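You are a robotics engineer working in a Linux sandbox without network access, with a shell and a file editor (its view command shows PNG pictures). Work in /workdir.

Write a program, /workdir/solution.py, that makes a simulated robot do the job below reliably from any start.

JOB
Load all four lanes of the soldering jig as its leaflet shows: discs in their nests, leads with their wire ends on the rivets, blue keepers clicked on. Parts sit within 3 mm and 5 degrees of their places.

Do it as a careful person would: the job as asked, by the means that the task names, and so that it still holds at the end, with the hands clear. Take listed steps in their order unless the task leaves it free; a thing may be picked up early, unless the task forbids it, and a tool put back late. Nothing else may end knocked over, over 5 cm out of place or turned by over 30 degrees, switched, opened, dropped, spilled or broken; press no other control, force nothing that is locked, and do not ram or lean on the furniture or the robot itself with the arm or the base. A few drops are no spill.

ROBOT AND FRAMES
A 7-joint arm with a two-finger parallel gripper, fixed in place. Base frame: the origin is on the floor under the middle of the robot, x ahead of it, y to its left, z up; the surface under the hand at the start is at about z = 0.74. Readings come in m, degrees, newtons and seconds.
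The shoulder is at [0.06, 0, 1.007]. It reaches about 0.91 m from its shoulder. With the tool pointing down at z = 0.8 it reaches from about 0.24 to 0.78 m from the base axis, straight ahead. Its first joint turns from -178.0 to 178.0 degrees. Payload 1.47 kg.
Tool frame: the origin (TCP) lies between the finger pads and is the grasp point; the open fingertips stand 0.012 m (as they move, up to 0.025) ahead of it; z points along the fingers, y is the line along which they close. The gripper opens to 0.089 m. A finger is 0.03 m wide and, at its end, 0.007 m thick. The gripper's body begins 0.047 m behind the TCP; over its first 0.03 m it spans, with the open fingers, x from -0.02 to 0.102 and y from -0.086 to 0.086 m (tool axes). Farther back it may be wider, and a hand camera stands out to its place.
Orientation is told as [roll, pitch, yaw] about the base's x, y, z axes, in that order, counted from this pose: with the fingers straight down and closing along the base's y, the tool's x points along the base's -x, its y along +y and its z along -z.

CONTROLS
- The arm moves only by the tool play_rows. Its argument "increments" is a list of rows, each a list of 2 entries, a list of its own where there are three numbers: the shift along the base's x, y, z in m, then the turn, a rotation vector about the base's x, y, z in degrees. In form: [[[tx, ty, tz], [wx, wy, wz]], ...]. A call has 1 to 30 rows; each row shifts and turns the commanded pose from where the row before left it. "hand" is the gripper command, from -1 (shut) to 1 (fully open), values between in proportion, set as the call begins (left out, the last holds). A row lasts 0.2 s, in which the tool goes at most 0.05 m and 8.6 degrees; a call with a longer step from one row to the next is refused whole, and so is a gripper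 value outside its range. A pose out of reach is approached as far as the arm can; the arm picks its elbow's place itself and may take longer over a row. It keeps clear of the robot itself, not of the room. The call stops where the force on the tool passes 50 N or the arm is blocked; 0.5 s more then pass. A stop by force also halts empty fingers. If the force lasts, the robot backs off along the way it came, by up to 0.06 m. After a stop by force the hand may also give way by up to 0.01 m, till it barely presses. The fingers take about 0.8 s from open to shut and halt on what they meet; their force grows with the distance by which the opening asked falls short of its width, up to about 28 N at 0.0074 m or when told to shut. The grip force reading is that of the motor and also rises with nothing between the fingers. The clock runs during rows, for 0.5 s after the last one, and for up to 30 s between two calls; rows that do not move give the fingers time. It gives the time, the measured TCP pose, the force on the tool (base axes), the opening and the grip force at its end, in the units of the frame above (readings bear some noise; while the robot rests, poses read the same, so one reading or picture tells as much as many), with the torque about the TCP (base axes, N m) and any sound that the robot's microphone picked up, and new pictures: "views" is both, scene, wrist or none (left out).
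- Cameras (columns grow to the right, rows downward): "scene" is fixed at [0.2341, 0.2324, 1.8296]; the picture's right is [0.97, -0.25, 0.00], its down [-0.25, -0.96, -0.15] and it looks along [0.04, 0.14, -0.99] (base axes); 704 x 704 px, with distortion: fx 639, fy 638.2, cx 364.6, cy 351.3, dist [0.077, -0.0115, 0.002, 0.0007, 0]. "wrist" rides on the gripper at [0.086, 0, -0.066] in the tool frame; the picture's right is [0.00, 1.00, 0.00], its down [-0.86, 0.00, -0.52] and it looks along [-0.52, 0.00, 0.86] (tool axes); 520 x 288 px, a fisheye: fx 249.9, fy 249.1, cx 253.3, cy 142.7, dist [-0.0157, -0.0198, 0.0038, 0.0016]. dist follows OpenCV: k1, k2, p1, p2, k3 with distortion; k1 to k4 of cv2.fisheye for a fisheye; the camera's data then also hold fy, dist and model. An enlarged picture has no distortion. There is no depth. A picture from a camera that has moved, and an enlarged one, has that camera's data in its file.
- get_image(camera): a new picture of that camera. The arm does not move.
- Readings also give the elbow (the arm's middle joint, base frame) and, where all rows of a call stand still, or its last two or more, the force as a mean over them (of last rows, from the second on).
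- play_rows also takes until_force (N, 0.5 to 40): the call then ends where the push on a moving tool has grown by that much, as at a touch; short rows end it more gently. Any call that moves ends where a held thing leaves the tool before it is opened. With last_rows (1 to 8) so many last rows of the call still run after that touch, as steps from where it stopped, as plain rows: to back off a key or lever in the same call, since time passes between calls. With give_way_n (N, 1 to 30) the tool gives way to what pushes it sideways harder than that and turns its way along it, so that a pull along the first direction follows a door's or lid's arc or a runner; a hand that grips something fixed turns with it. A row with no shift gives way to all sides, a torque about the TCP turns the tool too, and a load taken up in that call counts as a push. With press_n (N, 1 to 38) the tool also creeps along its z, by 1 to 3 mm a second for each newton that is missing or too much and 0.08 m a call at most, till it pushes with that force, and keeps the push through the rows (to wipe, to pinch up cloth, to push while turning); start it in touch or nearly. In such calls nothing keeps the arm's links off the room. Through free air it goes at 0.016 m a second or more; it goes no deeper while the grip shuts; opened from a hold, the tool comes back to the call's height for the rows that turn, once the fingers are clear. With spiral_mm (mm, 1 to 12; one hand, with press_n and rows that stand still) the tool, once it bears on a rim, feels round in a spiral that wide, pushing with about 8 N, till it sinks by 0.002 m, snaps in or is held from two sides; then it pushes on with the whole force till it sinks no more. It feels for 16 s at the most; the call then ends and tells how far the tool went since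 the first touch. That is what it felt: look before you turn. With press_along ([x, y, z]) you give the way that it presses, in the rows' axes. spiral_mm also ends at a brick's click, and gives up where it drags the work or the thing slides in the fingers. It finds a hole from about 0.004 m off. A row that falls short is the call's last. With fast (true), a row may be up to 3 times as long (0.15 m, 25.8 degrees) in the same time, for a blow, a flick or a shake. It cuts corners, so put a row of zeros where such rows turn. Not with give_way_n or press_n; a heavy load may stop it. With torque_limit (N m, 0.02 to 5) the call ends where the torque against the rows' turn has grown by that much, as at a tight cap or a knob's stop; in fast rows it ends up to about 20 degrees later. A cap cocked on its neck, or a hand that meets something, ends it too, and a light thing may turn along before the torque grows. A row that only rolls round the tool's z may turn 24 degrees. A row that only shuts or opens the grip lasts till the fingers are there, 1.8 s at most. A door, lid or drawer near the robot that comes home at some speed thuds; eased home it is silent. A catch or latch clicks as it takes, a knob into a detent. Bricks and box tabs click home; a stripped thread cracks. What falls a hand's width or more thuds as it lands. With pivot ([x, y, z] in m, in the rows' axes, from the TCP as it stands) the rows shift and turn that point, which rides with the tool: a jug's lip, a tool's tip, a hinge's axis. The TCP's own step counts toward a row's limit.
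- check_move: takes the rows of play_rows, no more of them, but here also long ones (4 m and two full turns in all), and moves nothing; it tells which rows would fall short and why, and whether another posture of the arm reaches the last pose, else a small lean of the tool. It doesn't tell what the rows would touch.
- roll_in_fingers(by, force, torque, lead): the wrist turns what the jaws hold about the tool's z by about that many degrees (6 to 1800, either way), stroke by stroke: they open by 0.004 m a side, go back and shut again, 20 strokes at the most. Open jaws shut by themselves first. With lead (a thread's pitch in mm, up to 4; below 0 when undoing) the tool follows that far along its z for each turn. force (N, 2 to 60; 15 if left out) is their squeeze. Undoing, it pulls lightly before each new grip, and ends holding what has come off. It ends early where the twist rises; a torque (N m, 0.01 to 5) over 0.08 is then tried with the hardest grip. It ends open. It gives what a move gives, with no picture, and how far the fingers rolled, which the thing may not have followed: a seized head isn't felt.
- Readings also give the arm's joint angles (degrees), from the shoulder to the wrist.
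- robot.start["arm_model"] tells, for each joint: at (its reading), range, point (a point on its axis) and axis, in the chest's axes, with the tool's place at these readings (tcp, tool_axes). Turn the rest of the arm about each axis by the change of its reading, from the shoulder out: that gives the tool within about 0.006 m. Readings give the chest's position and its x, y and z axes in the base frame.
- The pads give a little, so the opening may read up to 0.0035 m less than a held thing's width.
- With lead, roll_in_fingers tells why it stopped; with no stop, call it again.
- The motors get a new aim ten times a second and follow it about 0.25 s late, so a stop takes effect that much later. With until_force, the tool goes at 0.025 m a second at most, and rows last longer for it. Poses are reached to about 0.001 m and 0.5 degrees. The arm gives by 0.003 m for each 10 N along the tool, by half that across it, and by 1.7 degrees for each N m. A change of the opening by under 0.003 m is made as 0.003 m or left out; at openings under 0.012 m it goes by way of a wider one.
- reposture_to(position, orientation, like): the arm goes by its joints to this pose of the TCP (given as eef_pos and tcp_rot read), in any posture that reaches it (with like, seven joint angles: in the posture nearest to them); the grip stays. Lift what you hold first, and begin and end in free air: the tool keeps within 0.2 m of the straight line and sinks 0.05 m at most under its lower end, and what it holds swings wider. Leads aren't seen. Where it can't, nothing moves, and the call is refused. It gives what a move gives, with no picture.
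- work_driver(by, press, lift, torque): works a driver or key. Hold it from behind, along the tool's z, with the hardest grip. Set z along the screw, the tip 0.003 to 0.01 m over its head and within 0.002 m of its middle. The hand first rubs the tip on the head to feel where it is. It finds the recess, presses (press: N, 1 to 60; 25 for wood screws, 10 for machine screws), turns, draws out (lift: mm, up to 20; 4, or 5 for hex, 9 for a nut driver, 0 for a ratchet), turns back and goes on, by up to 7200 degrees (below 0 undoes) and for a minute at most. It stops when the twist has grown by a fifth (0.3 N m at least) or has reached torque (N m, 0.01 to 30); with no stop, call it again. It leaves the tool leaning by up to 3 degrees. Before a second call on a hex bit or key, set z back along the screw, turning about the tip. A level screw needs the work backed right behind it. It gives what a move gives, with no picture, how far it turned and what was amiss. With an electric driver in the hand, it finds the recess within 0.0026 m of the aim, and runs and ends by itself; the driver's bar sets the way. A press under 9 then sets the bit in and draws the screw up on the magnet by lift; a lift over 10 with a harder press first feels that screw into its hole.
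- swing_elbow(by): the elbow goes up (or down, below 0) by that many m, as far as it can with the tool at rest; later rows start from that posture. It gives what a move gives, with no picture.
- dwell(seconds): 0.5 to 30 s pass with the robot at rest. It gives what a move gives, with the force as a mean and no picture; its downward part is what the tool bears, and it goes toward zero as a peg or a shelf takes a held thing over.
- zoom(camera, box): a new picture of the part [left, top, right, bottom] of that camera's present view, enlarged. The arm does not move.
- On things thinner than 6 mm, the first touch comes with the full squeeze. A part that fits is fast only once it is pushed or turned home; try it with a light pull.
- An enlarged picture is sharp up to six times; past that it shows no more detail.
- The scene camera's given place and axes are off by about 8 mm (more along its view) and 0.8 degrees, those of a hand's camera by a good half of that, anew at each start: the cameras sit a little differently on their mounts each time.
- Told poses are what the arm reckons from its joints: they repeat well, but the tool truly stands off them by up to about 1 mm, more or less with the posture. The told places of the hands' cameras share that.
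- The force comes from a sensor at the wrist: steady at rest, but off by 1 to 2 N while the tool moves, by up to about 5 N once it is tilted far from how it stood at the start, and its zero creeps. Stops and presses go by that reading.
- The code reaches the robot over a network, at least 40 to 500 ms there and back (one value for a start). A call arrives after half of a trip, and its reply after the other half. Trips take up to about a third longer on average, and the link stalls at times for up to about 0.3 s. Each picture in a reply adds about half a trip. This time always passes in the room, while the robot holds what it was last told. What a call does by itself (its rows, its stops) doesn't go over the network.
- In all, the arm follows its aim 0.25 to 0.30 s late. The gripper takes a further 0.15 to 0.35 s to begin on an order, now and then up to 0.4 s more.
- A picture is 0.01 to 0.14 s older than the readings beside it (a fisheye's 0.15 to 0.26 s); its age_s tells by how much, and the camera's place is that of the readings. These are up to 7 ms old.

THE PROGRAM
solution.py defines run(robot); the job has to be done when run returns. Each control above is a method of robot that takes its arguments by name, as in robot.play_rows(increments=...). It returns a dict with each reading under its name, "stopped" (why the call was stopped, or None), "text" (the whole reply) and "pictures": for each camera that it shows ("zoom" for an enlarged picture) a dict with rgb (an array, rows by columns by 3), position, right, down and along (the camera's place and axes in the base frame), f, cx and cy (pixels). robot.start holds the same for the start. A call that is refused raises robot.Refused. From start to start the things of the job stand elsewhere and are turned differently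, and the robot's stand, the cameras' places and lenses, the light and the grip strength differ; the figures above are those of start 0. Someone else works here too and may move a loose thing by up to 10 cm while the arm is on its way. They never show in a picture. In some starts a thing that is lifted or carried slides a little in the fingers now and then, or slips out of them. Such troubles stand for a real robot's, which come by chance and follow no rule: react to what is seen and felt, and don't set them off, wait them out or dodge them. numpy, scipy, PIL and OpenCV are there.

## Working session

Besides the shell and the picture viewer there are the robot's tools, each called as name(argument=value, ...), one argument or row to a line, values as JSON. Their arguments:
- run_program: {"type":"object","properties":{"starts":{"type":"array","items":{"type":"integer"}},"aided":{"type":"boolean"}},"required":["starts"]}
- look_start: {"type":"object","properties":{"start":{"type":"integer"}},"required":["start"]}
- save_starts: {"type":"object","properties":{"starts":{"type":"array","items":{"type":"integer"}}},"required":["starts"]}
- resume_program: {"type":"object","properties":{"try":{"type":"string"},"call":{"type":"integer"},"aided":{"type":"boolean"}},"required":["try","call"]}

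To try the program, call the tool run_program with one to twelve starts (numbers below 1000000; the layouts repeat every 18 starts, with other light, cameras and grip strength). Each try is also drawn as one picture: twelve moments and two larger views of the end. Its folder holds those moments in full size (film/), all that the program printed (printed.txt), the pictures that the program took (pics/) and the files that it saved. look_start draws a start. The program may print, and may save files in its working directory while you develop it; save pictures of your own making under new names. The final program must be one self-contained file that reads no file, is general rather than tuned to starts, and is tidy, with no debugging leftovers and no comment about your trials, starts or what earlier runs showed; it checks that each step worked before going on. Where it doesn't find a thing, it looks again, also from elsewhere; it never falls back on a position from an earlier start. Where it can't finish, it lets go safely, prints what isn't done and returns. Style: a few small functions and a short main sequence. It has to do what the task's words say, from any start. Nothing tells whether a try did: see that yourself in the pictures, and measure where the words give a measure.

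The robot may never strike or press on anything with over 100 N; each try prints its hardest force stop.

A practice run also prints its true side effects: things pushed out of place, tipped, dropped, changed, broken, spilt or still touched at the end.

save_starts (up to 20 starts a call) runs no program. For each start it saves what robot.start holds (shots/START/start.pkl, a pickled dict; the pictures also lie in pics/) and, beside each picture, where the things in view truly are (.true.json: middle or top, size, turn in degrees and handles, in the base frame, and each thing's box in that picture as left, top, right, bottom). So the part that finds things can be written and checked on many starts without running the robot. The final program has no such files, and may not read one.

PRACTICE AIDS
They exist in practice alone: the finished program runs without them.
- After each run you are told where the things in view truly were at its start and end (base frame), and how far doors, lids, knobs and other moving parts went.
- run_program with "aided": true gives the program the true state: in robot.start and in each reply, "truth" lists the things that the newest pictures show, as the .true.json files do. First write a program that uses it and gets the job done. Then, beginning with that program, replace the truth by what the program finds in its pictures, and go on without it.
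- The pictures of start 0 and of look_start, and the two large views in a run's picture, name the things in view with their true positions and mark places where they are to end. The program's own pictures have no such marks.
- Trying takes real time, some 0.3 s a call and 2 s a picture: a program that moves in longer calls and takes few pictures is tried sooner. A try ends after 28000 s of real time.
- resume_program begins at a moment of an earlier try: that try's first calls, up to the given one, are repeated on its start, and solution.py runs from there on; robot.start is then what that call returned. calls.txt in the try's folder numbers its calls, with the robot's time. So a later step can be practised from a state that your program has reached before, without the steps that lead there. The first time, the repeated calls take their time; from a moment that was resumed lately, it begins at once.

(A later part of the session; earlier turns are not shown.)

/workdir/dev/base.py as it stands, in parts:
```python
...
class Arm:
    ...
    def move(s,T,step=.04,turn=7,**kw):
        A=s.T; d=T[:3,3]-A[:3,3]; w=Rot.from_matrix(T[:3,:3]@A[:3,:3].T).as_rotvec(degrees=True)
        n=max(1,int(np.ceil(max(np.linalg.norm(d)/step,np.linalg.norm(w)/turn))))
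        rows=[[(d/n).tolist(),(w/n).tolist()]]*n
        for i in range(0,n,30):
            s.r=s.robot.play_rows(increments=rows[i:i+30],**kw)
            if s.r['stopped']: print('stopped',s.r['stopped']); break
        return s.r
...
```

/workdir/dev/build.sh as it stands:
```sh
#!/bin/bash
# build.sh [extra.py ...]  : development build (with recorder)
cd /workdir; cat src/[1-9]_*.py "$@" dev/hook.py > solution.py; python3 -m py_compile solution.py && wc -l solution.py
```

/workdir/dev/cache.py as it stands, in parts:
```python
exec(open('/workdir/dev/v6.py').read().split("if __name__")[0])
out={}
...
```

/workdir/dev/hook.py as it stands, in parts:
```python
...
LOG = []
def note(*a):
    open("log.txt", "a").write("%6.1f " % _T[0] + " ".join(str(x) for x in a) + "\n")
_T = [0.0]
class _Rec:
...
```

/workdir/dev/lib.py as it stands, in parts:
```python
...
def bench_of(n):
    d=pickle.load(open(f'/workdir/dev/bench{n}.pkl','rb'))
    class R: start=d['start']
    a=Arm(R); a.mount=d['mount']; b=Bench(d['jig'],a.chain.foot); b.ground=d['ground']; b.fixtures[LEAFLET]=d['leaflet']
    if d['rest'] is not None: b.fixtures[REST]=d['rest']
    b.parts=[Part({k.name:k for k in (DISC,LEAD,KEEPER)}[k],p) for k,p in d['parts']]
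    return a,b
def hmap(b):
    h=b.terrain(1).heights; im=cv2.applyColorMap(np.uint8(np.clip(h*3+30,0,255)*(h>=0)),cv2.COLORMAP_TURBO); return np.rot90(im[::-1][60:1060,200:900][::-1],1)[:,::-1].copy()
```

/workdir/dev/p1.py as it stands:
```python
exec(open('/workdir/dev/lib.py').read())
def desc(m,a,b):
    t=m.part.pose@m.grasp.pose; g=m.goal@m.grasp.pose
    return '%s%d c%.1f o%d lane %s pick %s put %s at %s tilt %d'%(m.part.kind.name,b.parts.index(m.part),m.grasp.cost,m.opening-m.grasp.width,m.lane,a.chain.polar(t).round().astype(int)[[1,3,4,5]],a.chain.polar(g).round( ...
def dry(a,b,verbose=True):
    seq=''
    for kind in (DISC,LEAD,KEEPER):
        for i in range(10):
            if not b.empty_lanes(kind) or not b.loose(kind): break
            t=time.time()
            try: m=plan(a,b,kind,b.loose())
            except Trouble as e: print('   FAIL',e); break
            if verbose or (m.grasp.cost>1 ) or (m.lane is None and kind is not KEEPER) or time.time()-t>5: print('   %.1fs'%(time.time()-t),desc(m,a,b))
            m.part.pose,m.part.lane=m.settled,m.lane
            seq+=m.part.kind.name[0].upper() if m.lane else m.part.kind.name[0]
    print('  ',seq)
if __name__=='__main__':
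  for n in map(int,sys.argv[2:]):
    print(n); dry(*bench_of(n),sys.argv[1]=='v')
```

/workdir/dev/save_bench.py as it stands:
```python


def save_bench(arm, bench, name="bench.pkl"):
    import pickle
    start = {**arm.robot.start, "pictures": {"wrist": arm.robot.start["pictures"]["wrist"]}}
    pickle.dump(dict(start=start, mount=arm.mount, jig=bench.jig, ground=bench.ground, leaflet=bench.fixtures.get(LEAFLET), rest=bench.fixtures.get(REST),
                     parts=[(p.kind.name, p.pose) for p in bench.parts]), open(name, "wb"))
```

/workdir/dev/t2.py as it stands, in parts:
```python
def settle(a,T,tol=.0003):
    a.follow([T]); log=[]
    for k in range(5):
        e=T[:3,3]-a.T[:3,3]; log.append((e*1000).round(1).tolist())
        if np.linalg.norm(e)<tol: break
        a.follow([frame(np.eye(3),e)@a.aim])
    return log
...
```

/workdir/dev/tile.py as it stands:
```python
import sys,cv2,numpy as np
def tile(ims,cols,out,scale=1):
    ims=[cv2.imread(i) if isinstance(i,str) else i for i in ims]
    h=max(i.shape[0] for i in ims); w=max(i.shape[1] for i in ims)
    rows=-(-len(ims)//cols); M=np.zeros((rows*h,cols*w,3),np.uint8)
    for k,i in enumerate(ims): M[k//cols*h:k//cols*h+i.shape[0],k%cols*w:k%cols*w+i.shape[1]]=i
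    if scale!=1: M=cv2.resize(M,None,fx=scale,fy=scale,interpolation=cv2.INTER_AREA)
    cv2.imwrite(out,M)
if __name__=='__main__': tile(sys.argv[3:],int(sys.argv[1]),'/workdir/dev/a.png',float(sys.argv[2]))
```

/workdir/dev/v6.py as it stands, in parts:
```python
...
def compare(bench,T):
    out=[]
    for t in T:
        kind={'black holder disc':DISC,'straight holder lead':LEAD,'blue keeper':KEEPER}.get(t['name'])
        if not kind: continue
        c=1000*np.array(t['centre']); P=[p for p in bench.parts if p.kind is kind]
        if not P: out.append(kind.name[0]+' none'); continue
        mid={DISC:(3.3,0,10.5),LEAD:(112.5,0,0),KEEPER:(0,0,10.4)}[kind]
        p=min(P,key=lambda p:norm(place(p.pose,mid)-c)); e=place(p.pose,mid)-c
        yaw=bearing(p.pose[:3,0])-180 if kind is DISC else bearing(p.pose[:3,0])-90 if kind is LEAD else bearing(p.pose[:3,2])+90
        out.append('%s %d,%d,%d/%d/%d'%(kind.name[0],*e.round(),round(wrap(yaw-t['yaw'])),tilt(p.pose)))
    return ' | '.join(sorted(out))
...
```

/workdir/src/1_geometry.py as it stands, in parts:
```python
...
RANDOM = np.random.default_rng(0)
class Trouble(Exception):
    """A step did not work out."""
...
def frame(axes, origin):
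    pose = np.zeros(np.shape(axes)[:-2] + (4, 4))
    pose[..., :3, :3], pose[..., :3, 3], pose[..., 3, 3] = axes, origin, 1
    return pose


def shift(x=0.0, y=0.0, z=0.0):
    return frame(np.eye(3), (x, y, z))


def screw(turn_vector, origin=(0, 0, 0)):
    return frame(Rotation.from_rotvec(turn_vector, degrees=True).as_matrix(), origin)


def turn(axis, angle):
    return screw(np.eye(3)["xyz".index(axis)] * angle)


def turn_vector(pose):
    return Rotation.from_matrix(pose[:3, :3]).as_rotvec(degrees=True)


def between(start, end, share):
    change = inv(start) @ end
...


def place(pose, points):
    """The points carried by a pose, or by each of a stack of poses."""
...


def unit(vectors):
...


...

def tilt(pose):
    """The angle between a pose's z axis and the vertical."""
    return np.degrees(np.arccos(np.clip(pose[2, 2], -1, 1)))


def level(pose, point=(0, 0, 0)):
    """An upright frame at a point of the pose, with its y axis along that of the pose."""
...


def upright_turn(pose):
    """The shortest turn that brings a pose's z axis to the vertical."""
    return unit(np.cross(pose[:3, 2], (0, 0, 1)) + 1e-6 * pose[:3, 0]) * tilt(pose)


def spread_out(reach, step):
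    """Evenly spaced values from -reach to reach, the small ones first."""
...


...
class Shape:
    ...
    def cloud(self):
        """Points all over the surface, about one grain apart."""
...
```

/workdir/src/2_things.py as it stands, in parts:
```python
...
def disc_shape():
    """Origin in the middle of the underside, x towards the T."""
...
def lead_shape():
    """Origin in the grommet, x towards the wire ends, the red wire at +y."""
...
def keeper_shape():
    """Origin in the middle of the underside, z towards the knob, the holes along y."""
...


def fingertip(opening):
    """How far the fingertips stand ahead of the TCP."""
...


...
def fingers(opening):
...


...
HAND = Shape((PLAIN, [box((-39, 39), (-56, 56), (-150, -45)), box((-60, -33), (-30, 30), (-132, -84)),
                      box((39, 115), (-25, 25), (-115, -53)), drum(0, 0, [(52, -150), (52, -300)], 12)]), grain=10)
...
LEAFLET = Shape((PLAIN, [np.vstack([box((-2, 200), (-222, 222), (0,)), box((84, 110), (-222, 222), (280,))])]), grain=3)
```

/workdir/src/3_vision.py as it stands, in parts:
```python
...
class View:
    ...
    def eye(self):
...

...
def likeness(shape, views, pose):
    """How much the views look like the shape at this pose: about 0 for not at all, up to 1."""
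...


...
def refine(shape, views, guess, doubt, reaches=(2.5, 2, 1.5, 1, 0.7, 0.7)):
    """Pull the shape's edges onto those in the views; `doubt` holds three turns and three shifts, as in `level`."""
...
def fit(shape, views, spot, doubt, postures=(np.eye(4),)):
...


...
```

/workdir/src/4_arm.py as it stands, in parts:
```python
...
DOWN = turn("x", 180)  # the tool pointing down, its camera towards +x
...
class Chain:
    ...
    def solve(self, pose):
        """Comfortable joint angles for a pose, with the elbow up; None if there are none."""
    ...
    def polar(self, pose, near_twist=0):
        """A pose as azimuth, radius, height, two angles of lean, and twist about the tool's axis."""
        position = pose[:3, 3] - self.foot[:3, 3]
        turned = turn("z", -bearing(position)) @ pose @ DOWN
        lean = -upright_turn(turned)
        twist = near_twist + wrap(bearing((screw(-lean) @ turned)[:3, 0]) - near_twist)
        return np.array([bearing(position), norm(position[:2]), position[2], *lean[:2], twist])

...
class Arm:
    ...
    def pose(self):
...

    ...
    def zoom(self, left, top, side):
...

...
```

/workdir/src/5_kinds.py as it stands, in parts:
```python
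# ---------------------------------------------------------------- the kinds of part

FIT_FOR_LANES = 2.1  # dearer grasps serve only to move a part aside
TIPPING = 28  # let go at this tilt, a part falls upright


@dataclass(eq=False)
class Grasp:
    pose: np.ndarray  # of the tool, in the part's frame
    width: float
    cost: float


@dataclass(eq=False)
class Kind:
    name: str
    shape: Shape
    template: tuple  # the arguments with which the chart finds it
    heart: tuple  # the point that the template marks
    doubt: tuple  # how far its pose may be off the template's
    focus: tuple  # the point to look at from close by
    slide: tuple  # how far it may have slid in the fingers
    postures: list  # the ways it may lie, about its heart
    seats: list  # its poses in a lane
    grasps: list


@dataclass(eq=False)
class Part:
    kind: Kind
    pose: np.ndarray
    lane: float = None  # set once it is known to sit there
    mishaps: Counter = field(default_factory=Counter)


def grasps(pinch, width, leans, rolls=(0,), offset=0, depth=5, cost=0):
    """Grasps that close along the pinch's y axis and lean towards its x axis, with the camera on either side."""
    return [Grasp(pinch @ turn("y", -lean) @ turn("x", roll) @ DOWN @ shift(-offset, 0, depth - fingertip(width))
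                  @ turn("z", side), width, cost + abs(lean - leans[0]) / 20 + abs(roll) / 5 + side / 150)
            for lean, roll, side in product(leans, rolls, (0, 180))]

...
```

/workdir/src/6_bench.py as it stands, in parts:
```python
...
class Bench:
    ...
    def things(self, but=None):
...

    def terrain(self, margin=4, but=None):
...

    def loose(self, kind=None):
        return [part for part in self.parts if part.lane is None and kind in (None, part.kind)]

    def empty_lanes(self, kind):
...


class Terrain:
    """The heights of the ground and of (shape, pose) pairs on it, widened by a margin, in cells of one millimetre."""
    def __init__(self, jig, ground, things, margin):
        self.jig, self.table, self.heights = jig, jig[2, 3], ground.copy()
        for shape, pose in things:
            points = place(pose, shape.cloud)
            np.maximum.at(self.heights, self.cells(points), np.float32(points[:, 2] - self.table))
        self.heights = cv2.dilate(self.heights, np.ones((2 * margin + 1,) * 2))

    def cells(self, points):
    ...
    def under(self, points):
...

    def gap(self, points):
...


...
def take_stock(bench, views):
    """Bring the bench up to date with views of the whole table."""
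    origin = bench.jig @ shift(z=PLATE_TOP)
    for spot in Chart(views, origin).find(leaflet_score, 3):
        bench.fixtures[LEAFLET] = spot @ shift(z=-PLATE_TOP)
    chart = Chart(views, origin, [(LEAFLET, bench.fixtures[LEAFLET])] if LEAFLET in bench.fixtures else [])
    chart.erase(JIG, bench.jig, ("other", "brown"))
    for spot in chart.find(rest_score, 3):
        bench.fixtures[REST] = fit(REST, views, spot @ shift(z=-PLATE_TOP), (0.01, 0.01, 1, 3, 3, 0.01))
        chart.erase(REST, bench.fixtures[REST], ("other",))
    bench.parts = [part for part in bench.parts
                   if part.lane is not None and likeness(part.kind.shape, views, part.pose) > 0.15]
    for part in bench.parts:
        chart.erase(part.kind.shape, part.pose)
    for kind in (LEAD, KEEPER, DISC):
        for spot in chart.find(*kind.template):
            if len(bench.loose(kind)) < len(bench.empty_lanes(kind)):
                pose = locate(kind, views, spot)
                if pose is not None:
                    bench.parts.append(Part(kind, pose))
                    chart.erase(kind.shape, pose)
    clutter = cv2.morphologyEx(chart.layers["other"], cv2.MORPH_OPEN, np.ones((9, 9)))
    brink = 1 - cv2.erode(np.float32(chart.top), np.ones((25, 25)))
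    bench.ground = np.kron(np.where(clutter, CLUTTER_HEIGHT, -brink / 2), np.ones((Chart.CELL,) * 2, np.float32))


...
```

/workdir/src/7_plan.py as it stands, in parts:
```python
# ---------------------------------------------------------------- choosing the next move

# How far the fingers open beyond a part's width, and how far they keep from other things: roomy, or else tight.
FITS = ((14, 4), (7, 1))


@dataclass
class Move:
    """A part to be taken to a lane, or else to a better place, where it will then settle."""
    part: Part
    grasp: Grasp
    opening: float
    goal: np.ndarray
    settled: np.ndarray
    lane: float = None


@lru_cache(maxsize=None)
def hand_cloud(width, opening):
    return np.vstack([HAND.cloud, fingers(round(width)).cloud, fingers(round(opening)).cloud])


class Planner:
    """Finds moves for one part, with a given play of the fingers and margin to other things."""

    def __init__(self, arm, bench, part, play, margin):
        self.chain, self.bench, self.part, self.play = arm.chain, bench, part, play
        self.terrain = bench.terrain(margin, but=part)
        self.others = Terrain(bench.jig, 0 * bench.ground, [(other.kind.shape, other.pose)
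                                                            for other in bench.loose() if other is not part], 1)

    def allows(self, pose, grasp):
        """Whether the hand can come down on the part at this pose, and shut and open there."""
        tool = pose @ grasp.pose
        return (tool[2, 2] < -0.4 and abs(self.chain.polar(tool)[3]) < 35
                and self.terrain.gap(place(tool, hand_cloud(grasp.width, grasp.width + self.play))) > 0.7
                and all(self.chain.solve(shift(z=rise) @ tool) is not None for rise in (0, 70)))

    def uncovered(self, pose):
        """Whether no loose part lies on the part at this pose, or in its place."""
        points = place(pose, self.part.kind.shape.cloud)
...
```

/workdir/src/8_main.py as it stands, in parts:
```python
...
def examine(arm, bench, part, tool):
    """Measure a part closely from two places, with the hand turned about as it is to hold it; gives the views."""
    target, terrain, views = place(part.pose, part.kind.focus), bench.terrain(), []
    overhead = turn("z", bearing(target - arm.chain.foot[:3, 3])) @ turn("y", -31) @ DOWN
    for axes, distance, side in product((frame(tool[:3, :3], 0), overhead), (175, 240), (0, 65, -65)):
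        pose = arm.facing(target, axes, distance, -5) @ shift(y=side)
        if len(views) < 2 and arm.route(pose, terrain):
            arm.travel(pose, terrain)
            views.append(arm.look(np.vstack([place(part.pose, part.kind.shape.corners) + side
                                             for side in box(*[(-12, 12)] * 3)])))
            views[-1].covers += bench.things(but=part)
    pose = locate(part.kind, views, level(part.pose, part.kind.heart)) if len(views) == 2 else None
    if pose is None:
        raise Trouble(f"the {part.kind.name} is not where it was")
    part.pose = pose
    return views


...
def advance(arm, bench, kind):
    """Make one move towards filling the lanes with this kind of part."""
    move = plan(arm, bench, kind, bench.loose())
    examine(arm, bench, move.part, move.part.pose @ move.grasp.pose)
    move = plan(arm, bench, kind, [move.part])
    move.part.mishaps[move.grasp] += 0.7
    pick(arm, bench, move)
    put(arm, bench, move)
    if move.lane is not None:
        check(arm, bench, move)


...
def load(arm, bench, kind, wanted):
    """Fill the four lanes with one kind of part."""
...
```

View /workdir/dev/a.png

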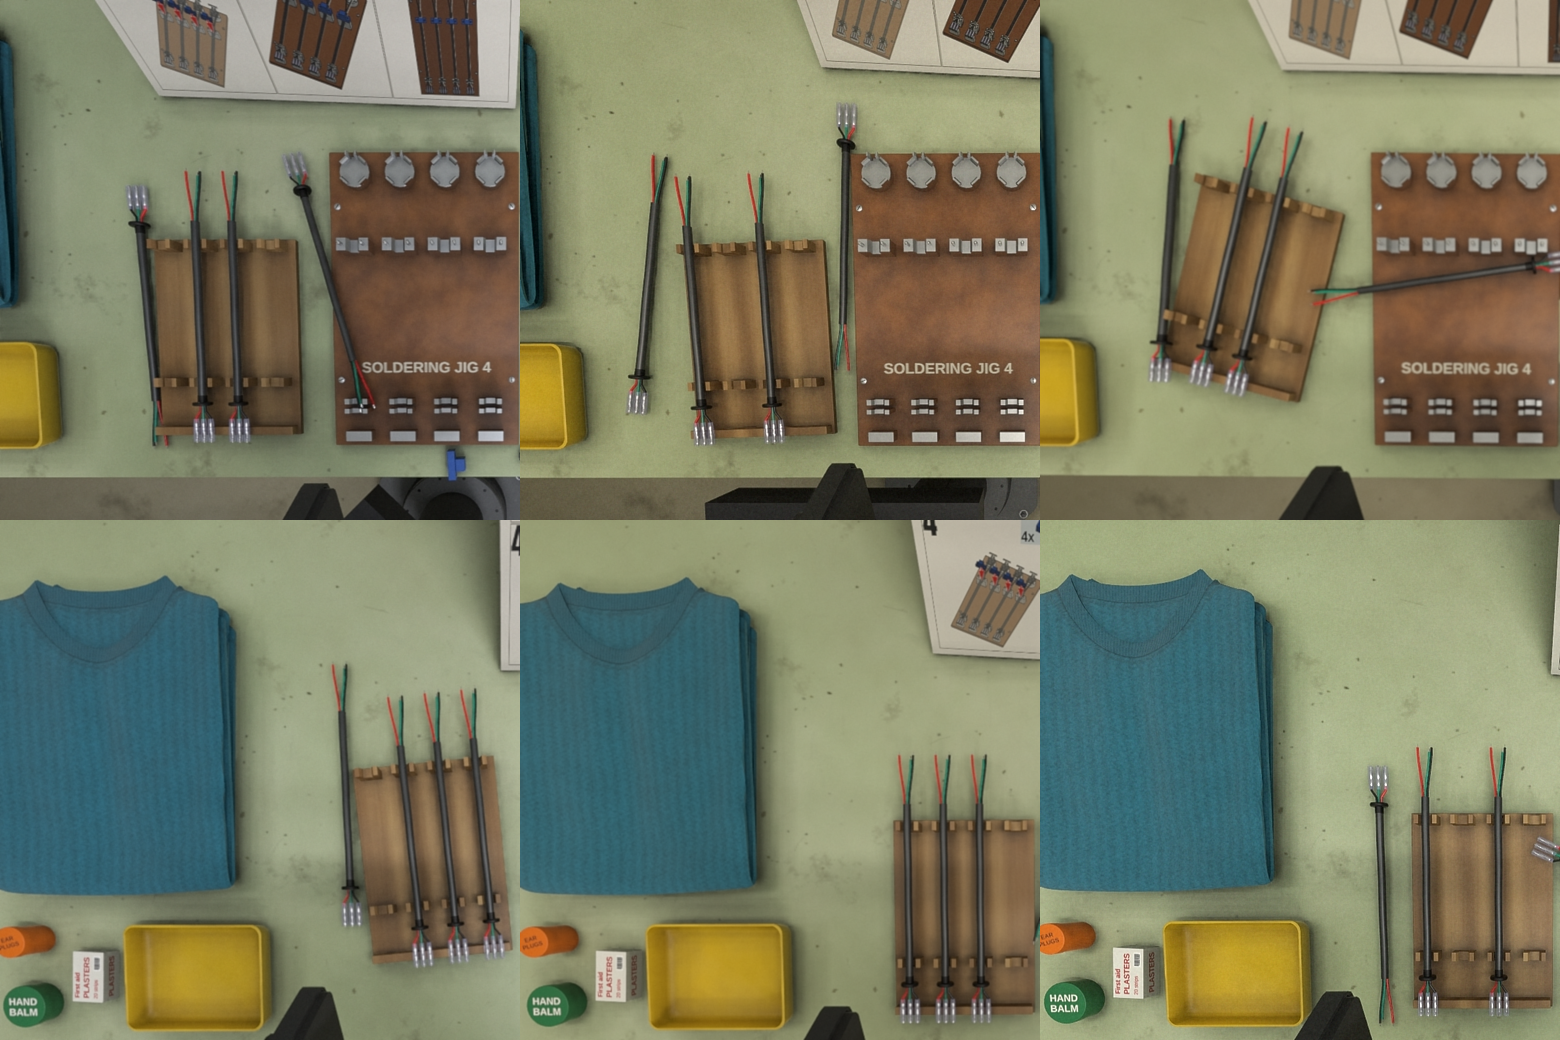

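```bash
cd /workdir; cat > dev/p4.py <<'E'
exec(open('/workdir/dev/lib.py').read())
for n,k in ((2,3),(3,3),(8,3),(5,2),(0,3),(13,3),(16,3)):
    a,b=bench_of(n); p=b.parts[k]; b.parts=[p]; T=b.terrain(0,but=p); T.heights=cv2.morphologyEx(T.heights,cv2.MORPH_CLOSE,np.ones((4,4))); out=[]
    for x in (-35,-20,0,25,50,80,110,140,170,195):
        c=place(p.pose,(x,0,0)); row=[]
        for s in (1,-1):
            ys=np.arange(0,40); h=T.under(place(level(p.pose,(x,0,0)),np.c_[0*ys,s*ys,0*ys])); i=np.flatnonzero(h>c[2]-T.table-4)
            row.append('%d^%d'%(i[0],h[i[0]:i[0]+8].max()) if len(i) else '-')
        out.append('%d:z%.0f %s'%(x,c[2]-T.table,'/'.join(row)))
    print(n,'r',[int(a.chain.polar(p.pose@shift(x))[1]) for x in (0,200)],' | '.join(out))
E
python3 dev/p4.py
```

```text
2 r [653, 489] -35:z8 -/- | -20:z8 -/- | 0:z8 -/- | 25:z7 13^27/- | 50:z7 12^7/- | 80:z7 11^27/- | 110:z6 10^7/- | 140:z6 10^7/- | 170:z6 9^7/- | 195:z5 8^27/-
3 r [536, 338] -35:z9 -/- | -20:z8 -/- | 0:z8 -/- | 25:z7 6^9/- | 50:z7 7^9/- | 80:z6 9^9/- | 110:z6 11^9/- | 140:z5 12^9/24^7 | 170:z5 14^9/21^7 | 195:z4 16^9/18^7
8 r [692, 866] -35:z9 -/19^7 | -20:z9 -/18^7 | 0:z8 -/17^7 | 25:z8 -/16^7 | 50:z7 -/14^7 | 80:z7 -/12^27 | 110:z6 -/10^7 | 140:z5 -/9^27 | 170:z5 -/- | 195:z4 -/-
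5 r [479, 596] -35:z16 -/- | -20:z16 -/- | 0:z16 -/13^25 | 25:z15 -/- | 50:z15 -/20^25 | 80:z14 -/- | 110:z14 -/28^33 | 140:z13 0^9/0^9 | 170:z13 0^9/0^9 | 195:z12 0^9/0^9
0 r [627, 618] -35:z15 -/12^28 | -20:z15 -/13^28 | 0:z15 -/13^28 | 25:z15 -/- | 50:z15 -/17^34 | 80:z15 -/- | 110:z15 39^22/23^25 | 140:z15 -/- | 170:z15 32^22/29^43 | 195:z15 -/32^35
13 r [431, 351] -35:z14 -/17^27 | -20:z14 -/12^27 | 0:z14 -/- | 25:z14 -/- | 50:z14 -/- | 80:z14 -/- | 110:z14 -/- | 140:z14 -/- | 170:z14 -/- | 195:z14 -/-
16 r [673, 496] -35:z16 -/- | -20:z15 -/- | 0:z15 -/- | 25:z14 16^28/- | 50:z14 18^28/- | 80:z13 4^9/- | 110:z13 8^9/- | 140:z12 13^9/35^7 | 170:z11 19^9/25^7 | 195:z11 23^9/20^7
```

```bash
cd /workdir; python3 - <<'E'
import re
def sub(f,a,b,n=1):
    s=open(f).read(); assert a in s,(f,a); open(f,'w').write(s.replace(a,b) if n==0 else s.replace(a,b,n))
sub('src/1_geometry.py','''def upright_turn(pose):
    """The shortest turn that brings a pose's z axis to the vertical."""
    return unit(np.cross(pose[:3, 2], (0, 0, 1)) + 1e-6 * pose[:3, 0]) * tilt(pose)
''','''def upright_turn(direction):
    """The shortest turn that brings a direction to the vertical."""
    return unit(np.cross(direction, (0, 0, 1)) + (1e-9, 0, 0)) * tilt(direction)
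''')
sub('src/1_geometry.py','''def tilt(pose):
    """The angle between a pose's z axis and the vertical."""
    return np.degrees(np.arccos(np.clip(pose[2, 2], -1, 1)))
''','''def tilt(direction):
    return np.degrees(np.arctan2(norm(direction[:2]), direction[2]))
''')
sub('src/4_arm.py','lean = -upright_turn(turned)','lean = -upright_turn(turned[:3, 2])')
open('src/5_kinds.py','w').write('''# ---------------------------------------------------------------- the kinds of part

FIT_FOR_LANES = 2.1  # dearer grasps serve only to move a part aside
TIPPING = 28  # let go at this tilt, a part falls upright


@dataclass(eq=False)
class Grasp:
    pose: np.ndarray  # of the tool, in the part's frame
    width: float
    cost: float


@dataclass(eq=False)
class Kind:
    name: str
    shape: Shape
    template: tuple  # the arguments with which the chart finds it
    heart: tuple  # the point that the template marks
    doubt: tuple  # how far its pose may be off the template's
    focus: tuple  # the point to look at from close by
    slide: tuple  # how far it may have slid in the fingers
    postures: list  # the ways it may lie, about its heart
    seats: list  # its poses in a lane
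    grasps: list


@dataclass(eq=False)
class Part:
    kind: Kind
    pose: np.ndarray
    lane: float = None  # set once it is known to sit there
    tries: Counter = field(default_factory=Counter)  # by grasp

    @property
    def points(self):
        return place(self.pose, self.kind.shape.cloud)


def grasps(pinch, width, depths, leans=(0,), rolls=(0,), offset=0, cost=0, sides=(0, 180)):
    """Grasps that close along the pinch's y axis and lean towards its x axis, with the camera on either side.

    The fingertips reach past the pinch by one of the depths; the first of each choice is the best.
    """
    return [Grasp(pinch @ turn("y", -lean) @ turn("x", roll) @ DOWN @ shift(-offset, 0, depth - fingertip(width))
                  @ turn("z", side), width,
                  cost + abs(lean - leans[0]) / 20 + abs(roll) / 5 + side / 150 + (depths[0] - depth) / 4)
            for depth, lean, roll, side in product(depths, leans, rolls, sides)]


def disc_kind():
    leans = [27 + lean for lean in spread_out(180, 13)]
    by_bar = grasps(shift(18.4, 0, 19.3), 28, [4.5], leans, spread_out(22, 11), offset=-3)
    return Kind("disc", disc_shape(), template=(disc_score, 45, 8), heart=(0, 0, 4), doubt=(2, 2, 7, 2.5, 2.5, 8),
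                focus=(6, 0, 8), slide=(2, 4, 1, 1.5, 0.7, 1.5), postures=[turn("z", yaw) for yaw in range(0, 360, 20)],
                seats=[shift(85, 0, 22)], grasps=by_bar)


def lead_kind():
    holds = []
    for x, width in [(x, 9.2) for x in (80, 65, 95, 50, 110, 125, 35, 140, 160, 25, 195)] + [(-24, 23.5)]:
        cost = abs(x - 78) / 40
        holds += grasps(shift(x), width, [4.5, 3], [0], spread_out(28, 14), cost=cost)
        for end in (0, 180):
            holds += grasps(shift(x) @ turn("z", end), width, [3.5, 2], [15, 28], spread_out(14, 14), -11, cost + 1.5)
    return Kind("lead", lead_shape(), template=(lead_score, 2, 7, 200), heart=(105, 0, 0), doubt=(8, 4, 0.8, 7, 2, 12),
                focus=(40, 0, 0), slide=(5, 1, 0.4, 2, 0.5, 0.7), postures=[turn("x", 0), turn("x", 180)],
                seats=[shift(-185, 0, 30)], grasps=holds)


def keeper_kind():
    lying = turn("y", 90)
    holds = grasps(shift(z=15) @ lying @ turn("z", 180), 15.8, [5.3, 4], offset=-10.5)
    for end in (0, 180):
        holds += grasps(shift(z=16) @ turn("z", end), 15.8, [4.5], [0, 15, 28], offset=7, sides=[0])
    for z, end, width in ((4.5, 0, 35.8), (4.5, 180, 35.8), (10.4, 90, 20.8), (10.4, 270, 20.8)):
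        holds += grasps(shift(2, 0, z) @ lying @ turn("z", end), width, [2.5, 0], [0, 20, 35], offset=-6, cost=2.2)
    postures = [turn("z", yaw) @ inv(lying) for yaw in range(0, 360, 20)] + [turn("z", yaw) for yaw in range(0, 180, 20)]
    return Kind("keeper", keeper_shape(), template=(keeper_score, 360, 6), heart=(0, 0, 8), doubt=(2, 2, 7, 2.5, 2.5, 8),
                focus=(0, 0, 8), slide=(1, 3, 1, 1.5, 0.7, 1.5), postures=postures,
                seats=[shift(z=35), shift(z=35) @ turn("z", 180)], grasps=holds)


DISC, LEAD, KEEPER = disc_kind(), lead_kind(), keeper_kind()


def lowered(kind, pose, height):
    """The pose raised or lowered until the part touches this height."""
    return shift(z=height - place(pose, kind.shape.corners)[:, 2].min()) @ pose


def squared(kind, pose):
    """The pose turned about the part's heart, so that its most nearly vertical axis is vertical."""
    axis = abs(pose[2, :3]).argmax()
    heart = shift(*place(pose, kind.heart))
    return heart @ screw(upright_turn(pose[:3, axis] * np.sign(pose[2, axis]))) @ inv(heart) @ pose


def locate(kind, views, spot, table):
    """The pose of a part whose heart is near an upright frame; None if the views show no such part there."""
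    postures = [posture @ shift(*np.negative(kind.heart)) for posture in kind.postures]
    pose = fit(kind.shape, views, spot, kind.doubt, postures)
    flat = lowered(kind, pose if kind is LEAD else squared(kind, pose), table)
    if kind is LEAD and flat[2, 3] > pose[2, 3]:
        pose = refine(kind.shape, views, flat, (3, 0.01, 1, 2, 2, 0.01), (1.5, 1, 0.7))
    elif kind is not LEAD and abs(place(flat - pose, kind.shape.corners)).max() < 5:
        pose = refine(kind.shape, views, flat, (0.01, 0.01, 3, 2, 2, 0.01), (1.5, 1, 0.7))
    return pose if likeness(kind.shape, views, pose) > 0.33 else None


''')
sub('src/6_bench.py','''        self.heights = cv2.dilate(self.heights, np.ones((2 * margin + 1,) * 2))
''','''        self.heights = cv2.erode(cv2.dilate(self.heights, np.ones((2 * margin + 5,) * 2)), np.ones((5, 5)))
''')
sub('src/6_bench.py','''    bench.parts = [part for part in bench.parts
                   if''','''    known = bench.loose()
    bench.parts = [part for part in bench.parts
                   if''')
sub('src/6_bench.py','''                pose = locate(kind, views, spot)
                if pose is not None:
                    bench.parts.append(Part(kind, pose))
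''','''                pose = locate(kind, views, spot, bench.jig[2, 3])
                if pose is not None:
                    same = [part for part in known if part.kind is kind and norm((part.pose - pose)[:3, 3]) < 15]
                    bench.parts.append(Part(kind, pose, tries=same[0].tries if same else Counter()))
''')
open('src/7_plan.py','w').write('''# ---------------------------------------------------------------- choosing the next move

# How far the fingers open beyond a part's width, and how far they keep from other things: roomy, or else tight.
FITS = ((14, 4), (8, 1), (4, 0))


@dataclass
class Move:
    """A part to be taken to a lane, or else to a better place, where it will then settle."""
    part: Part
    grasp: Grasp
    opening: float
    goal: np.ndarray
    settled: np.ndarray
    lane: float = None


@lru_cache(maxsize=None)
def hand_cloud(width, opening):
    return np.vstack([HAND.cloud, fingers(round(width)).cloud, fingers(round(opening)).cloud])


class Planner:
    """Finds moves for one part, with a given play of the fingers and margin to other things."""

    def __init__(self, arm, bench, part, play, margin):
        self.chain, self.bench, self.part, self.play = arm.chain, bench, part, play
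        self.terrain = bench.terrain(margin, but=part)
        self.others = bench.relief([(other.kind.shape, other.pose) for other in bench.loose() if other is not part], 1)

    def allows(self, pose, grasp):
        """Whether the hand can come down on the part at this pose, and shut and open there."""
        tool = pose @ grasp.pose
        return (tool[2, 2] < -0.4 and abs(self.chain.polar(tool)[3]) < 35
                and self.terrain.gap(place(tool, hand_cloud(grasp.width, grasp.width + self.play))) > 0.3
                and all(self.chain.solve(shift(z=rise) @ tool) is not None for rise in (0, 70)))

    def uncovered(self, pose):
        """Whether no loose part lies on the part at this pose, or in its place."""
        points = place(pose, self.part.kind.shape.cloud)
        under = self.others.under(points)
        return not ((under > 0) & (under > points[:, 2] - self.terrain.table + 9)).any()

    def grasps(self, dearest=np.inf):
        part = self.part
        ranked = sorted(part.kind.grasps, key=lambda grasp: grasp.cost + part.tries[grasp] / 2)
        return (grasp for grasp in ranked if grasp.cost < dearest and self.allows(part.pose, grasp))

    def to_lane(self):
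        part, jig = self.part, self.bench.jig
        lanes = sorted(self.bench.empty_lanes(part.kind), key=lambda y: -abs(y - (inv(jig) @ part.pose)[1, 3]))
        seats = [(lane, jig @ shift(y=lane) @ seat) for lane, seat in product(lanes, part.kind.seats)]
        seats = [(lane, seat) for lane, seat in seats if self.uncovered(seat)]
        for grasp in self.grasps(FIT_FOR_LANES) if seats else ():
            for lane, seat in sorted(seats, key=lambda item: abs(self.chain.polar(item[1] @ grasp.pose)[5]) > 90):
                if self.allows(seat, grasp):
                    return Move(part, grasp, grasp.width + self.play, seat, seat, lane)

    def free_places(self, axes):
        """Poses with these axes, seen from the arm's foot, in which the part touches the bare table; the best first."""
        kind = self.part.kind
        poses = self.spots @ lowered(kind, axes @ shift(*np.negative(kind.heart)), 0)
        points = place(poses, kind.shape.cloud[::len(kind.shape.cloud) // 150])
        return poses[~self.floor.under(points.reshape(-1, 3)).reshape(len(poses), -1).any(1)]

    @cached_property
    def floor(self):
        return self.bench.terrain(14, but=self.part)

    @cached_property
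    def spots(self):
        spots = np.array([self.chain.foot @ turn("z", azimuth) @ shift(radius, 0, self.floor.table)
                          for azimuth, radius in product(range(-165, 166, 3), range(400, 680, 25))])
        points = spots[:, :3, 3]
        costs = (norm(points - self.part.pose[:3, 3], axis=1) / 2 + RANDOM.uniform(0, 30, len(spots))
                 + abs(norm(points[:, :2] - self.chain.foot[:2, 3], axis=1) - 540))
        return np.array([spots[k] for k in costs.argsort() if not self.floor.under(points[[k]])])

    def aside(self, grasps):
        """A move to a free place where the part is easy to take again, upright if that can be managed."""
        part = self.part
        resting = frame(squared(part.kind, part.pose)[:3, :3], 0)
        slant = inv(screw(upright_turn(resting[:3, 2])) @ resting) @ resting
        slants = [(slant, slant)]
        if tilt(slant[:3, 2]) > 45:
            slants.insert(0, (between(np.eye(4), slant, TIPPING / tilt(slant[:3, 2])), np.eye(4)))
        handy = [grasp for grasp in part.kind.grasps if grasp.cost < 0.7]
        for (released, settled), grasp in product(slants, grasps):
            def awkwardness(heading):
                *_, sideways, inward, twist = self.chain.polar(self.spots[0] @ heading @ released @ grasp.pose)
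                return abs(sideways) + max(inward, 0) + abs(twist) / 20

            for heading in sorted((turn("z", angle) for angle in range(0, 360, 20)), key=awkwardness)[:12]:
                for goal in self.free_places(heading @ released)[:25]:
                    after = lowered(part.kind, goal @ inv(released) @ settled, self.floor.table)
                    if self.allows(goal, grasp) and any(self.allows(after, again) for again in handy):
                        return Move(part, grasp, grasp.width + self.play, goal, after)


def plan(arm, bench, kind, parts):
    """The next move towards filling the lanes with this kind: straight there, or else by way of a better place."""
    def planners(chosen):
        for sizes, part in product(FITS, sorted(chosen, key=lambda part: part.tries.total())):
            planner = Planner(arm, bench, part, *sizes)
            if planner.uncovered(part.pose):
                yield planner

    own = [part for part in parts if part.kind is kind]
    for planner in planners(own):
        if move := planner.to_lane():
            return move
    seats = bench.relief([(kind.shape, bench.jig @ shift(y=y) @ kind.seats[0]) for y in bench.empty_lanes(kind)], 20)
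    fellows = bench.relief([(kind.shape, part.pose) for part in bench.loose(kind)], 30)
    for chosen in ([part for part in parts if seats.under(part.points).any()], own,
                   [part for part in parts if part not in own and fellows.under(part.points).any()]):
        for planner in planners(chosen):
            if move := planner.aside(list(islice(planner.grasps(), 6))):
                return move
    raise Trouble(f"no {kind.name} can be taken to a lane")


''')
sub('src/6_bench.py','''    def loose(self''','''    def relief(self, things, margin):
        return Terrain(self.jig, 0 * self.ground, things, margin)

    def loose(self''')
sub('dev/p1.py','tilt(m.settled))','tilt(m.settled[:3,2]))')
sub('dev/v6.py','tilt(p.pose)','tilt(p.pose[:3,2])')
sub('dev/lib.py','''    return a,b
def hmap''','''    for p in b.parts:
        flat=lowered(p.kind,p.pose if p.kind is LEAD else squared(p.kind,p.pose),b.jig[2,3])
        if p.kind is not LEAD or flat[2,3]>p.pose[2,3]: p.pose=flat
    return a,b
def hmap''')
E
python3 -V; (OMP_NUM_THREADS=1 timeout 550 python3 dev/p1.py q 0 1 2 3 4 5 6 7 8 >/tmp/o1 2>&1 &  OMP_NUM_THREADS=1 timeout 550 python3 dev/p1.py q 9 10 11 12 13 14 15 16 17 >/tmp/o2 2>&1; wait); cat /tmp/o1 /tmp/o2 | cut -c1-130 | head -90
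```

```text
Python 3.13.15
0
   2.4s keeper5 c4.0 o14 lane None pick [734   9 -34  15] put [546   0 -35   0] at [ -32 -164] tilt 90
   DDDDLLLLkKkkKkKkK
1
   1.0s disc11 c2.6 o14 lane None pick [782 -10 -23 155] put [545   0 -25 180] at [ -93 -254] tilt 0
   DDDdDLLLLkKkKkKkK
2
   0.9s lead3 c2.5 o14 lane None pick [675  -1   0 151] put [471   0   0   0] at [ -66 -174] tilt 0
   2.1s keeper5 c2.2 o13 lane None pick [ 267    0    0 -167] put [531   0   0  10] at [ -30 -166] tilt 90
   DDDDLLLlLkKkkKkKkK
3
   1.2s lead3 c2.5 o14 lane None pick [560  -4  -1 174] put [496   0   0   0] at [ 73 281] tilt 0
   DDDDLLLlLkKkKkKkK
4
   0.2s lead3 c1.1 o14 lane 78 pick [405   2  -1 -91] put [324   0   0 -15] at [-185   78] tilt 0
   0.0s lead2 c1.2 o14 lane 26 pick [485   8  -3 -29] put [389   0   0  -5] at [-185   26] tilt 0
   DDDDLLLLkKkKkKkK
5
   FAIL no disc can be taken to a lane
   3.8s lead2 c4.7 o8 lane None pick [522   8 -12  52] put [635   6 -19  59] at [ 150 -135] tilt 0
   4.7s lead0 c2.8 o14 lane None pick [731   2  -9 -75] put [425  13  -5 -21] at [-105 -179] tilt 0
   4.8s lead3 c5.0 o14 lane None pick [786  -3 -18 -64] put [402   8 -19 -20] at [-105 -179] tilt 0
   1.7s keeper5 c2.2 o14 lane None pick [ 496    0    0 -130] put [535   0   0   0] at [  85 -164] tilt 89
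   DDDLlLlLlLkKkkKkKkK
6
   0.7s disc10 c2.2 o14 lane None pick [737  27 -10  90] put [560  -2 -29  17] at [ -55 -166] tilt 0
   1.5s keeper5 c3.2 o14 lane None pick [734   6 -19  18] put [545   0 -20   0] at [ -63 -163] tilt 89
   DDDdDLLLLkKkkKkKkK
7
   1.0s disc8 c1.3 o14 lane None pick [672   1   1 149] put [571   0  -1   0] at [  89 -178] tilt 0
   0.1s lead3 c1.2 o14 lane 78 pick [318   0   3  65] put [354   0   0  -5] at [-184   78] tilt 0
   DDDdDLLLLkKkKkKkK
8
   0.6s disc9 c1.9 o14 lane None pick [ 760    2  -12 -170] put [524   0 -12 180] at [ -98 -189] tilt 0
   1.4s lead3 c5.6 o14 lane None pick [721 -20  -3 -34] put [478  -7 -19  21] at [-195 -176] tilt 0
   DDDdDLLLlLkKkKkKkK
9
   0.4s lead3 c0.1 o14 lane None pick [545   8   0  12] put [506   0   0  42] at [-188 -270] tilt 0
   0.7s disc9 c2.2 o14 lane None pick [711 -27 -10 -90] put [560   2 -29 -17] at [ -41 -163] tilt 0
   1.6s keeper4 c2.2 o14 lane None pick [474   0   0 -85] put [535   0   0   0] at [ -64 -186] tilt 89
   DDDldDLLLLkkKkKkKkK
10
   0.1s lead3 c1.1 o14 lane 78 pick [449  -1  -4 156] put [338   0   0 -14] at [-185   78] tilt 0
   1.3s keeper7 c1.2 o14 lane None pick [386   0   0   1] put [508   0   0   0] at [  12 -247] tilt 89
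   DDDDLLLLKkKkKkkK
11
   0.1s disc10 c1.3 o14 lane -26 pick [664   1   1 148] put [640   0  -1  -6] at [ 85 -26] tilt 0
   DDDDLLLLkKkKkKkK
12
   0.4s lead3 c1.9 o8 lane 78 pick [488  -8  -2   7] put [ 327    0    0 -177] at [-185   78] tilt 0
   1.5s keeper5 c1.2 o14 lane None pick [ 620    0    0 -166] put [533   0   0   0] at [ 93 151] tilt 89
   DDDDLLLLkKkkKkKkK
13
   0.8s keeper4 c2.2 o13 lane None pick [ 647    0    0 -122] put [556   0   0 -10] at [  30 -198] tilt 89
   DDDDLLLLkkKkKkKkK
14
   0.6s disc11 c1.9 o14 lane None pick [745  -7 -10 145] put [524   0 -12 180] at [  -7 -217] tilt 0
   DDDdDLLLLkKkKkKkK
15
   0.1s disc9 c1.3 o14 lane 26 pick [685   0   1 168] put [690   0  -1   7] at [85 25] tilt 0
   2.2s keeper5 c3.2 o14 lane None pick [778   8 -18  23] put [552   0 -20   0] at [-112 -201] tilt 90
   1.6s keeper6 c4.0 o14 lane None pick [766   5 -35   7] put [546   0 -35   0] at [ -97 -176] tilt 90
   0.9s keeper7 c3.2 o14 lane None pick [749  17 -10  59] put [545   0 -20   0] at [-159 -238] tilt 89
   DDDDLLLLkKkkKkkKkk
16
   0.5s disc8 c3.4 o14 lane None pick [ 732   24  -16 -104] put [ 560   -2  -29 -163] at [  -5 -218] tilt 0
   0.2s lead3 c2.0 o4 lane 78 pick [530   2  -3 150] put [520   0   0 -14] at [-185   77] tilt 0
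   DDDdDLLLLkKkKkKkK
17
   0.2s lead0 c1.6 o14 lane -78 pick [731 -12  -7 -54] put [530  -1 -15  -2] at [-185  -78] tilt 0
   DDDDLLLLKkKkKkK
```

```bash
cd /workdir; python3 - <<'E'
exec(open('/workdir/dev/lib.py').read())
a,b=bench_of(5); p=b.parts[9]; P=Planner(a,b,p,4,0)
print((inv(b.jig)@b.fixtures[LEAFLET])[:3,3],(inv(b.jig)@p.pose)[:3,3],a.chain.polar(p.pose))
for g in sorted(DISC.grasps,key=lambda g:g.cost):
    tool=p.pose@g.pose
    if tool[2,2]<-.4 and g.cost<5.2:
        pts=place(tool, hand_cloud(g.width, g.width + 4)); gap=pts[:,2]-P.terrain.table-P.terrain.under(pts); k=gap.argmin()
        if gap[k]>-150: print('%.1f'%g.cost,a.chain.polar(tool)[[1,3,4,5]].round(),'gap %.0f'%gap[k],place(inv(tool),pts[k]).round(),place(inv(b.jig),pts[k]).round(),[a.chain.solve(shift(z=r)@tool) is not None for r in (0,70)])
fs=sorted(glob.glob('runs/011_start5/pics/*zoom.png'))
tile([fs[5],fs[7],'shots/5/pics/000_scene.png'],3,'/workdir/dev/a.png',.8)
E
```

```text
[202.   6.   0.] [ 244.16 -253.94    0.  ] [   8.77  663.96  740.   -179.67  -10.96  -53.83]
0.7 [668.  35. -20.  60.] gap -133 [109.  25. -53.] [ 287. -209.  147.] [True, True]
1.2 [ 670.   23.  -14. -120.] gap -116 [-15.  14.  25.] [ 244. -215.   23.] [True, True]
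1.3 [666.  46. -26.  61.] gap -86 [ 15. -21.  25.] [ 236. -216.   31.] [True, True]
1.9 [ 672.   12.   -7. -120.] gap -144 [-60. -30. -84.] [ 291. -214.  136.] [True, True]
1.9 [ 668.   35.  -20. -120.] gap -106 [-15.  14.  25.] [ 243. -216.   27.] [True, True]
1.9 [664.  58. -32.  61.] gap 7 [-15.  21.  25.] [ 270. -245.    7.] [True, True]
2.2 [667.  17. -23.  57.] gap -136 [115.  25. -53.] [ 285. -174.  141.] [True, True]
2.5 [ 666.   46.  -26. -119.] gap -86 [-15.  21.  25.] [ 236. -216.   31.] [True, True]
2.9 [664.  28. -30.  56.] gap -122 [ 15. -14.  25.] [ 245. -215.   25.] [True, True]
2.9 [671.  40.  -9.  64.] gap -138 [105.  11. -53.] [ 287. -210.  142.] [True, True]
3.1 [ 664.   58.  -32. -119.] gap -53 [115. -25. -53.] [ 235. -351.  -53.] [True, True]
3.4 [ 667.   17.  -23. -123.] gap -126 [-15.  14.  25.] [ 245. -214.   21.] [True, True]
3.4 [ 673.   29.   -3. -117.] gap -108 [-15.  14.  25.] [ 243. -216.   26.] [True, True]
3.5 [663.  39. -37.  55.] gap -104 [ 15. -16.  25.] [ 242. -216.   29.] [True, True]
3.5 [669.  52. -15.  66.] gap 5 [-15.  23.  25.] [ 271. -245.    5.] [True, True]
4.0 [ 669.    6.  -17. -122.] gap -131 [-15.  14.  25.] [ 245. -214.   17.] [True, True]
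4.0 [ 675.   18.    3. -119.] gap -149 [-60. -18. -84.] [ 299. -215.  131.] [True, True]
4.0 [ 664.   28.  -30. -124.] gap -122 [-15.  14.  25.] [ 245. -215.   25.] [True, True]
4.0 [ 671.   40.   -9. -116.] gap -86 [-15.  21.  25.] [ 236. -216.   31.] [True, True]
4.4 [664.  11. -33.  54.] gap -131 [ 15. -14.  25.] [ 247. -214.   19.] [True, True]
4.7 [ 663.   39.  -37. -125.] gap -104 [-15.  16.  25.] [ 242. -216.   29.] [True, True]
4.7 [ 669.   52.  -15. -114.] gap -29 [115. -25. -53.] [ 244. -364.  -30.] [True, True]
5.1 [666.   0. -26.  56.] gap -136 [115.  25. -53.] [ 280. -145.  123.] [True, True]
5.1 [662.  21. -40.  52.] gap -127 [ 15. -14.  25.] [ 247. -214.   24.] [False, True]
5.1 [675.  45.   2.  69.] gap -146 [ 98.   7. -53.] [ 295. -216.  134.] [True, True]
```

View /workdir/dev/a.png

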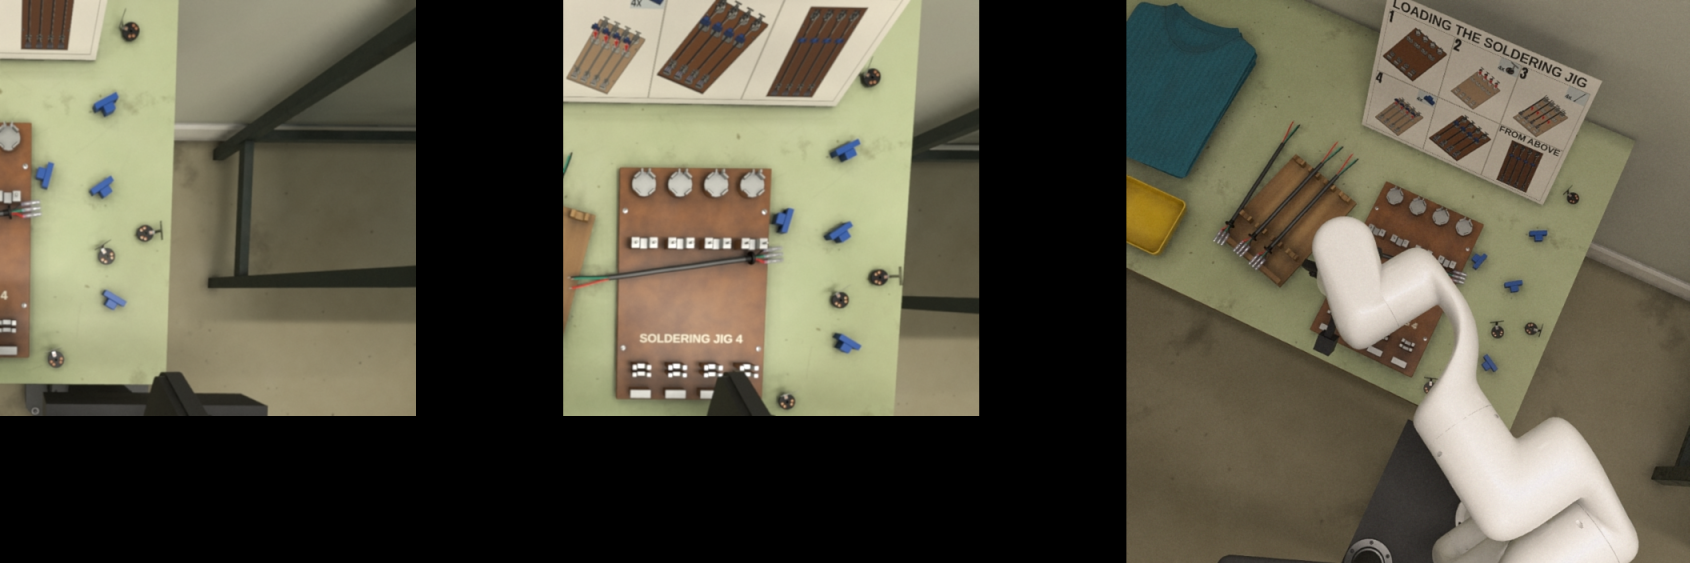

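```bash
cd /workdir; cat > dev/sub.py <<'E'
def sub(f,a,b,n=1):
    f='/workdir/'+f if '/' in f else __import__('glob').glob('/workdir/src/%s_*.py'%f)[0]
    s=open(f).read(); assert a in s,(f,a); open(f,'w').write(s.replace(a,b) if n==0 else s.replace(a,b,n))
E
python3 - <<'E'
exec(open('/workdir/dev/sub.py').read())
sub('5','''    by_bar = grasps(shift(18.4, 0, 19.3), 28, [4.5], leans, spread_out(22, 11), offset=-3)
''','''    holds = [grasp for offset, cost in ((-3, 0), (9, 2.2))
             for grasp in grasps(shift(18.4, 0, 19.3), 28, [4.5], leans, spread_out(22, 11), offset, cost)]
''')
sub('5','grasps=by_bar','grasps=holds')
sub('8','pose = locate(part.kind, views, level(part.pose, part.kind.heart)) if','pose = locate(part.kind, views, level(part.pose, part.kind.heart), bench.jig[2, 3]) if')
sub('8','move.part.mishaps[move.grasp] += 0.7','move.part.tries[move.grasp] += 1')
E
python3 dev/p1.py q 5 | cut -c1-130
cat > dev/trace.py <<'E'


# ---- development tracing
def _pp(pose, ref=None):
    if ref is not None: pose = inv(ref) @ pose
    return "%s %s" % (pose[:3, 3].round(1), turn_vector(pose).round(1))
def _wrap(name, before=None, after=None):
    f = globals()[name]
    def g(*a, **k):
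        s = before(*a, **k) if before else None
        r = f(*a, **k)
        if after: after(s, r, *a, **k)
        return r
    globals()[name] = g
def _desc(s, m, arm, b, kind, parts):
    t = m.part.pose @ m.grasp.pose; g = m.goal @ m.grasp.pose
    if len(parts) == 1: note("MOVE %s c%.1f o%d lane %s pick %s put %s from %s to %s" % (m.part.kind.name, m.grasp.cost, m.opening - m.grasp.width, m.lane, arm.chain.polar(t).round().astype(int)[[1, 3, 4, 5]], arm.chain.polar(g).round().astype(int)[[1, 3, 4, 5]], (inv(b.jig) @ m.part.pose)[:3, 3].astype(int), (inv(b.jig) @ m.settled)[:2, 3].astype(int)))
_wrap("plan", None, _desc)
_wrap("examine", lambda arm, b, p, t: p.pose, lambda s, v, arm, b, p, t: note(" examine #%d" % (len(LOG) - 1), _pp(p.pose, s), "like %.2f" % likeness(p.kind.shape, v, p.pose)))
_wrap("pick", None, lambda s, r, arm, b, m: note(" picked w %.1f" % arm.opening, _pp(arm.hold @ m.grasp.pose)))
_wrap("measure_hold", lambda arm, b, g: arm.hold, lambda s, v, arm, b, g: note(" hold #%d" % (len(LOG) - 1), _pp(arm.hold, s), "like %.2f w %.1f" % (likeness(arm.load.kind.shape, [v], v.tool @ arm.hold), arm.opening)))
_wrap("jig_as_seen", None, lambda s, r, b, v: note(" jig", _pp(r, b.jig)))
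_wrap("seat_error", None, lambda s, r, k, p, seat: note(" seat", _pp(p, seat)) if r[1] < 90 else None)
_wrap("survey", None, lambda s, r, arm, b, w: (note("SURVEY #%d" % (len(LOG) - 1), "".join(p.kind.name[0].upper() if p.lane else p.kind.name[0] for p in b.parts)), save_bench(arm, b, "bench_%03d.pkl" % len(LOG))))
_print = print
def print(*a):
    _print(*a); note("PRINT", *a)
E
sed -i 's/^_T = \[0.0\]/_T = [0.0]/' dev/hook.py
dev/build.sh dev/save_bench.py dev/trace.py
```

```text
5
   0.3s disc9 c5.6 o14 lane None pick [ 668   29   -3 -116] put [525   2 -29 163] at [ 106 -272] tilt 0
   2.1s lead2 c4.7 o8 lane None pick [522   8 -12  52] put [635   6 -19  59] at [ 150 -135] tilt 0
   1.9s lead0 c2.8 o14 lane None pick [731   2  -9 -75] put [425  13  -5 -21] at [-105 -179] tilt 0
   2.3s lead3 c5.0 o14 lane None pick [786  -3 -18 -64] put [402   8 -19 -20] at [-105 -179] tilt 0
   1.1s keeper5 c2.2 o14 lane None pick [ 496    0    0 -130] put [535   0   0   0] at [  85 -164] tilt 89
   DDDdDLlLlLlLkKkkKkKkK
1268 solution.py
```

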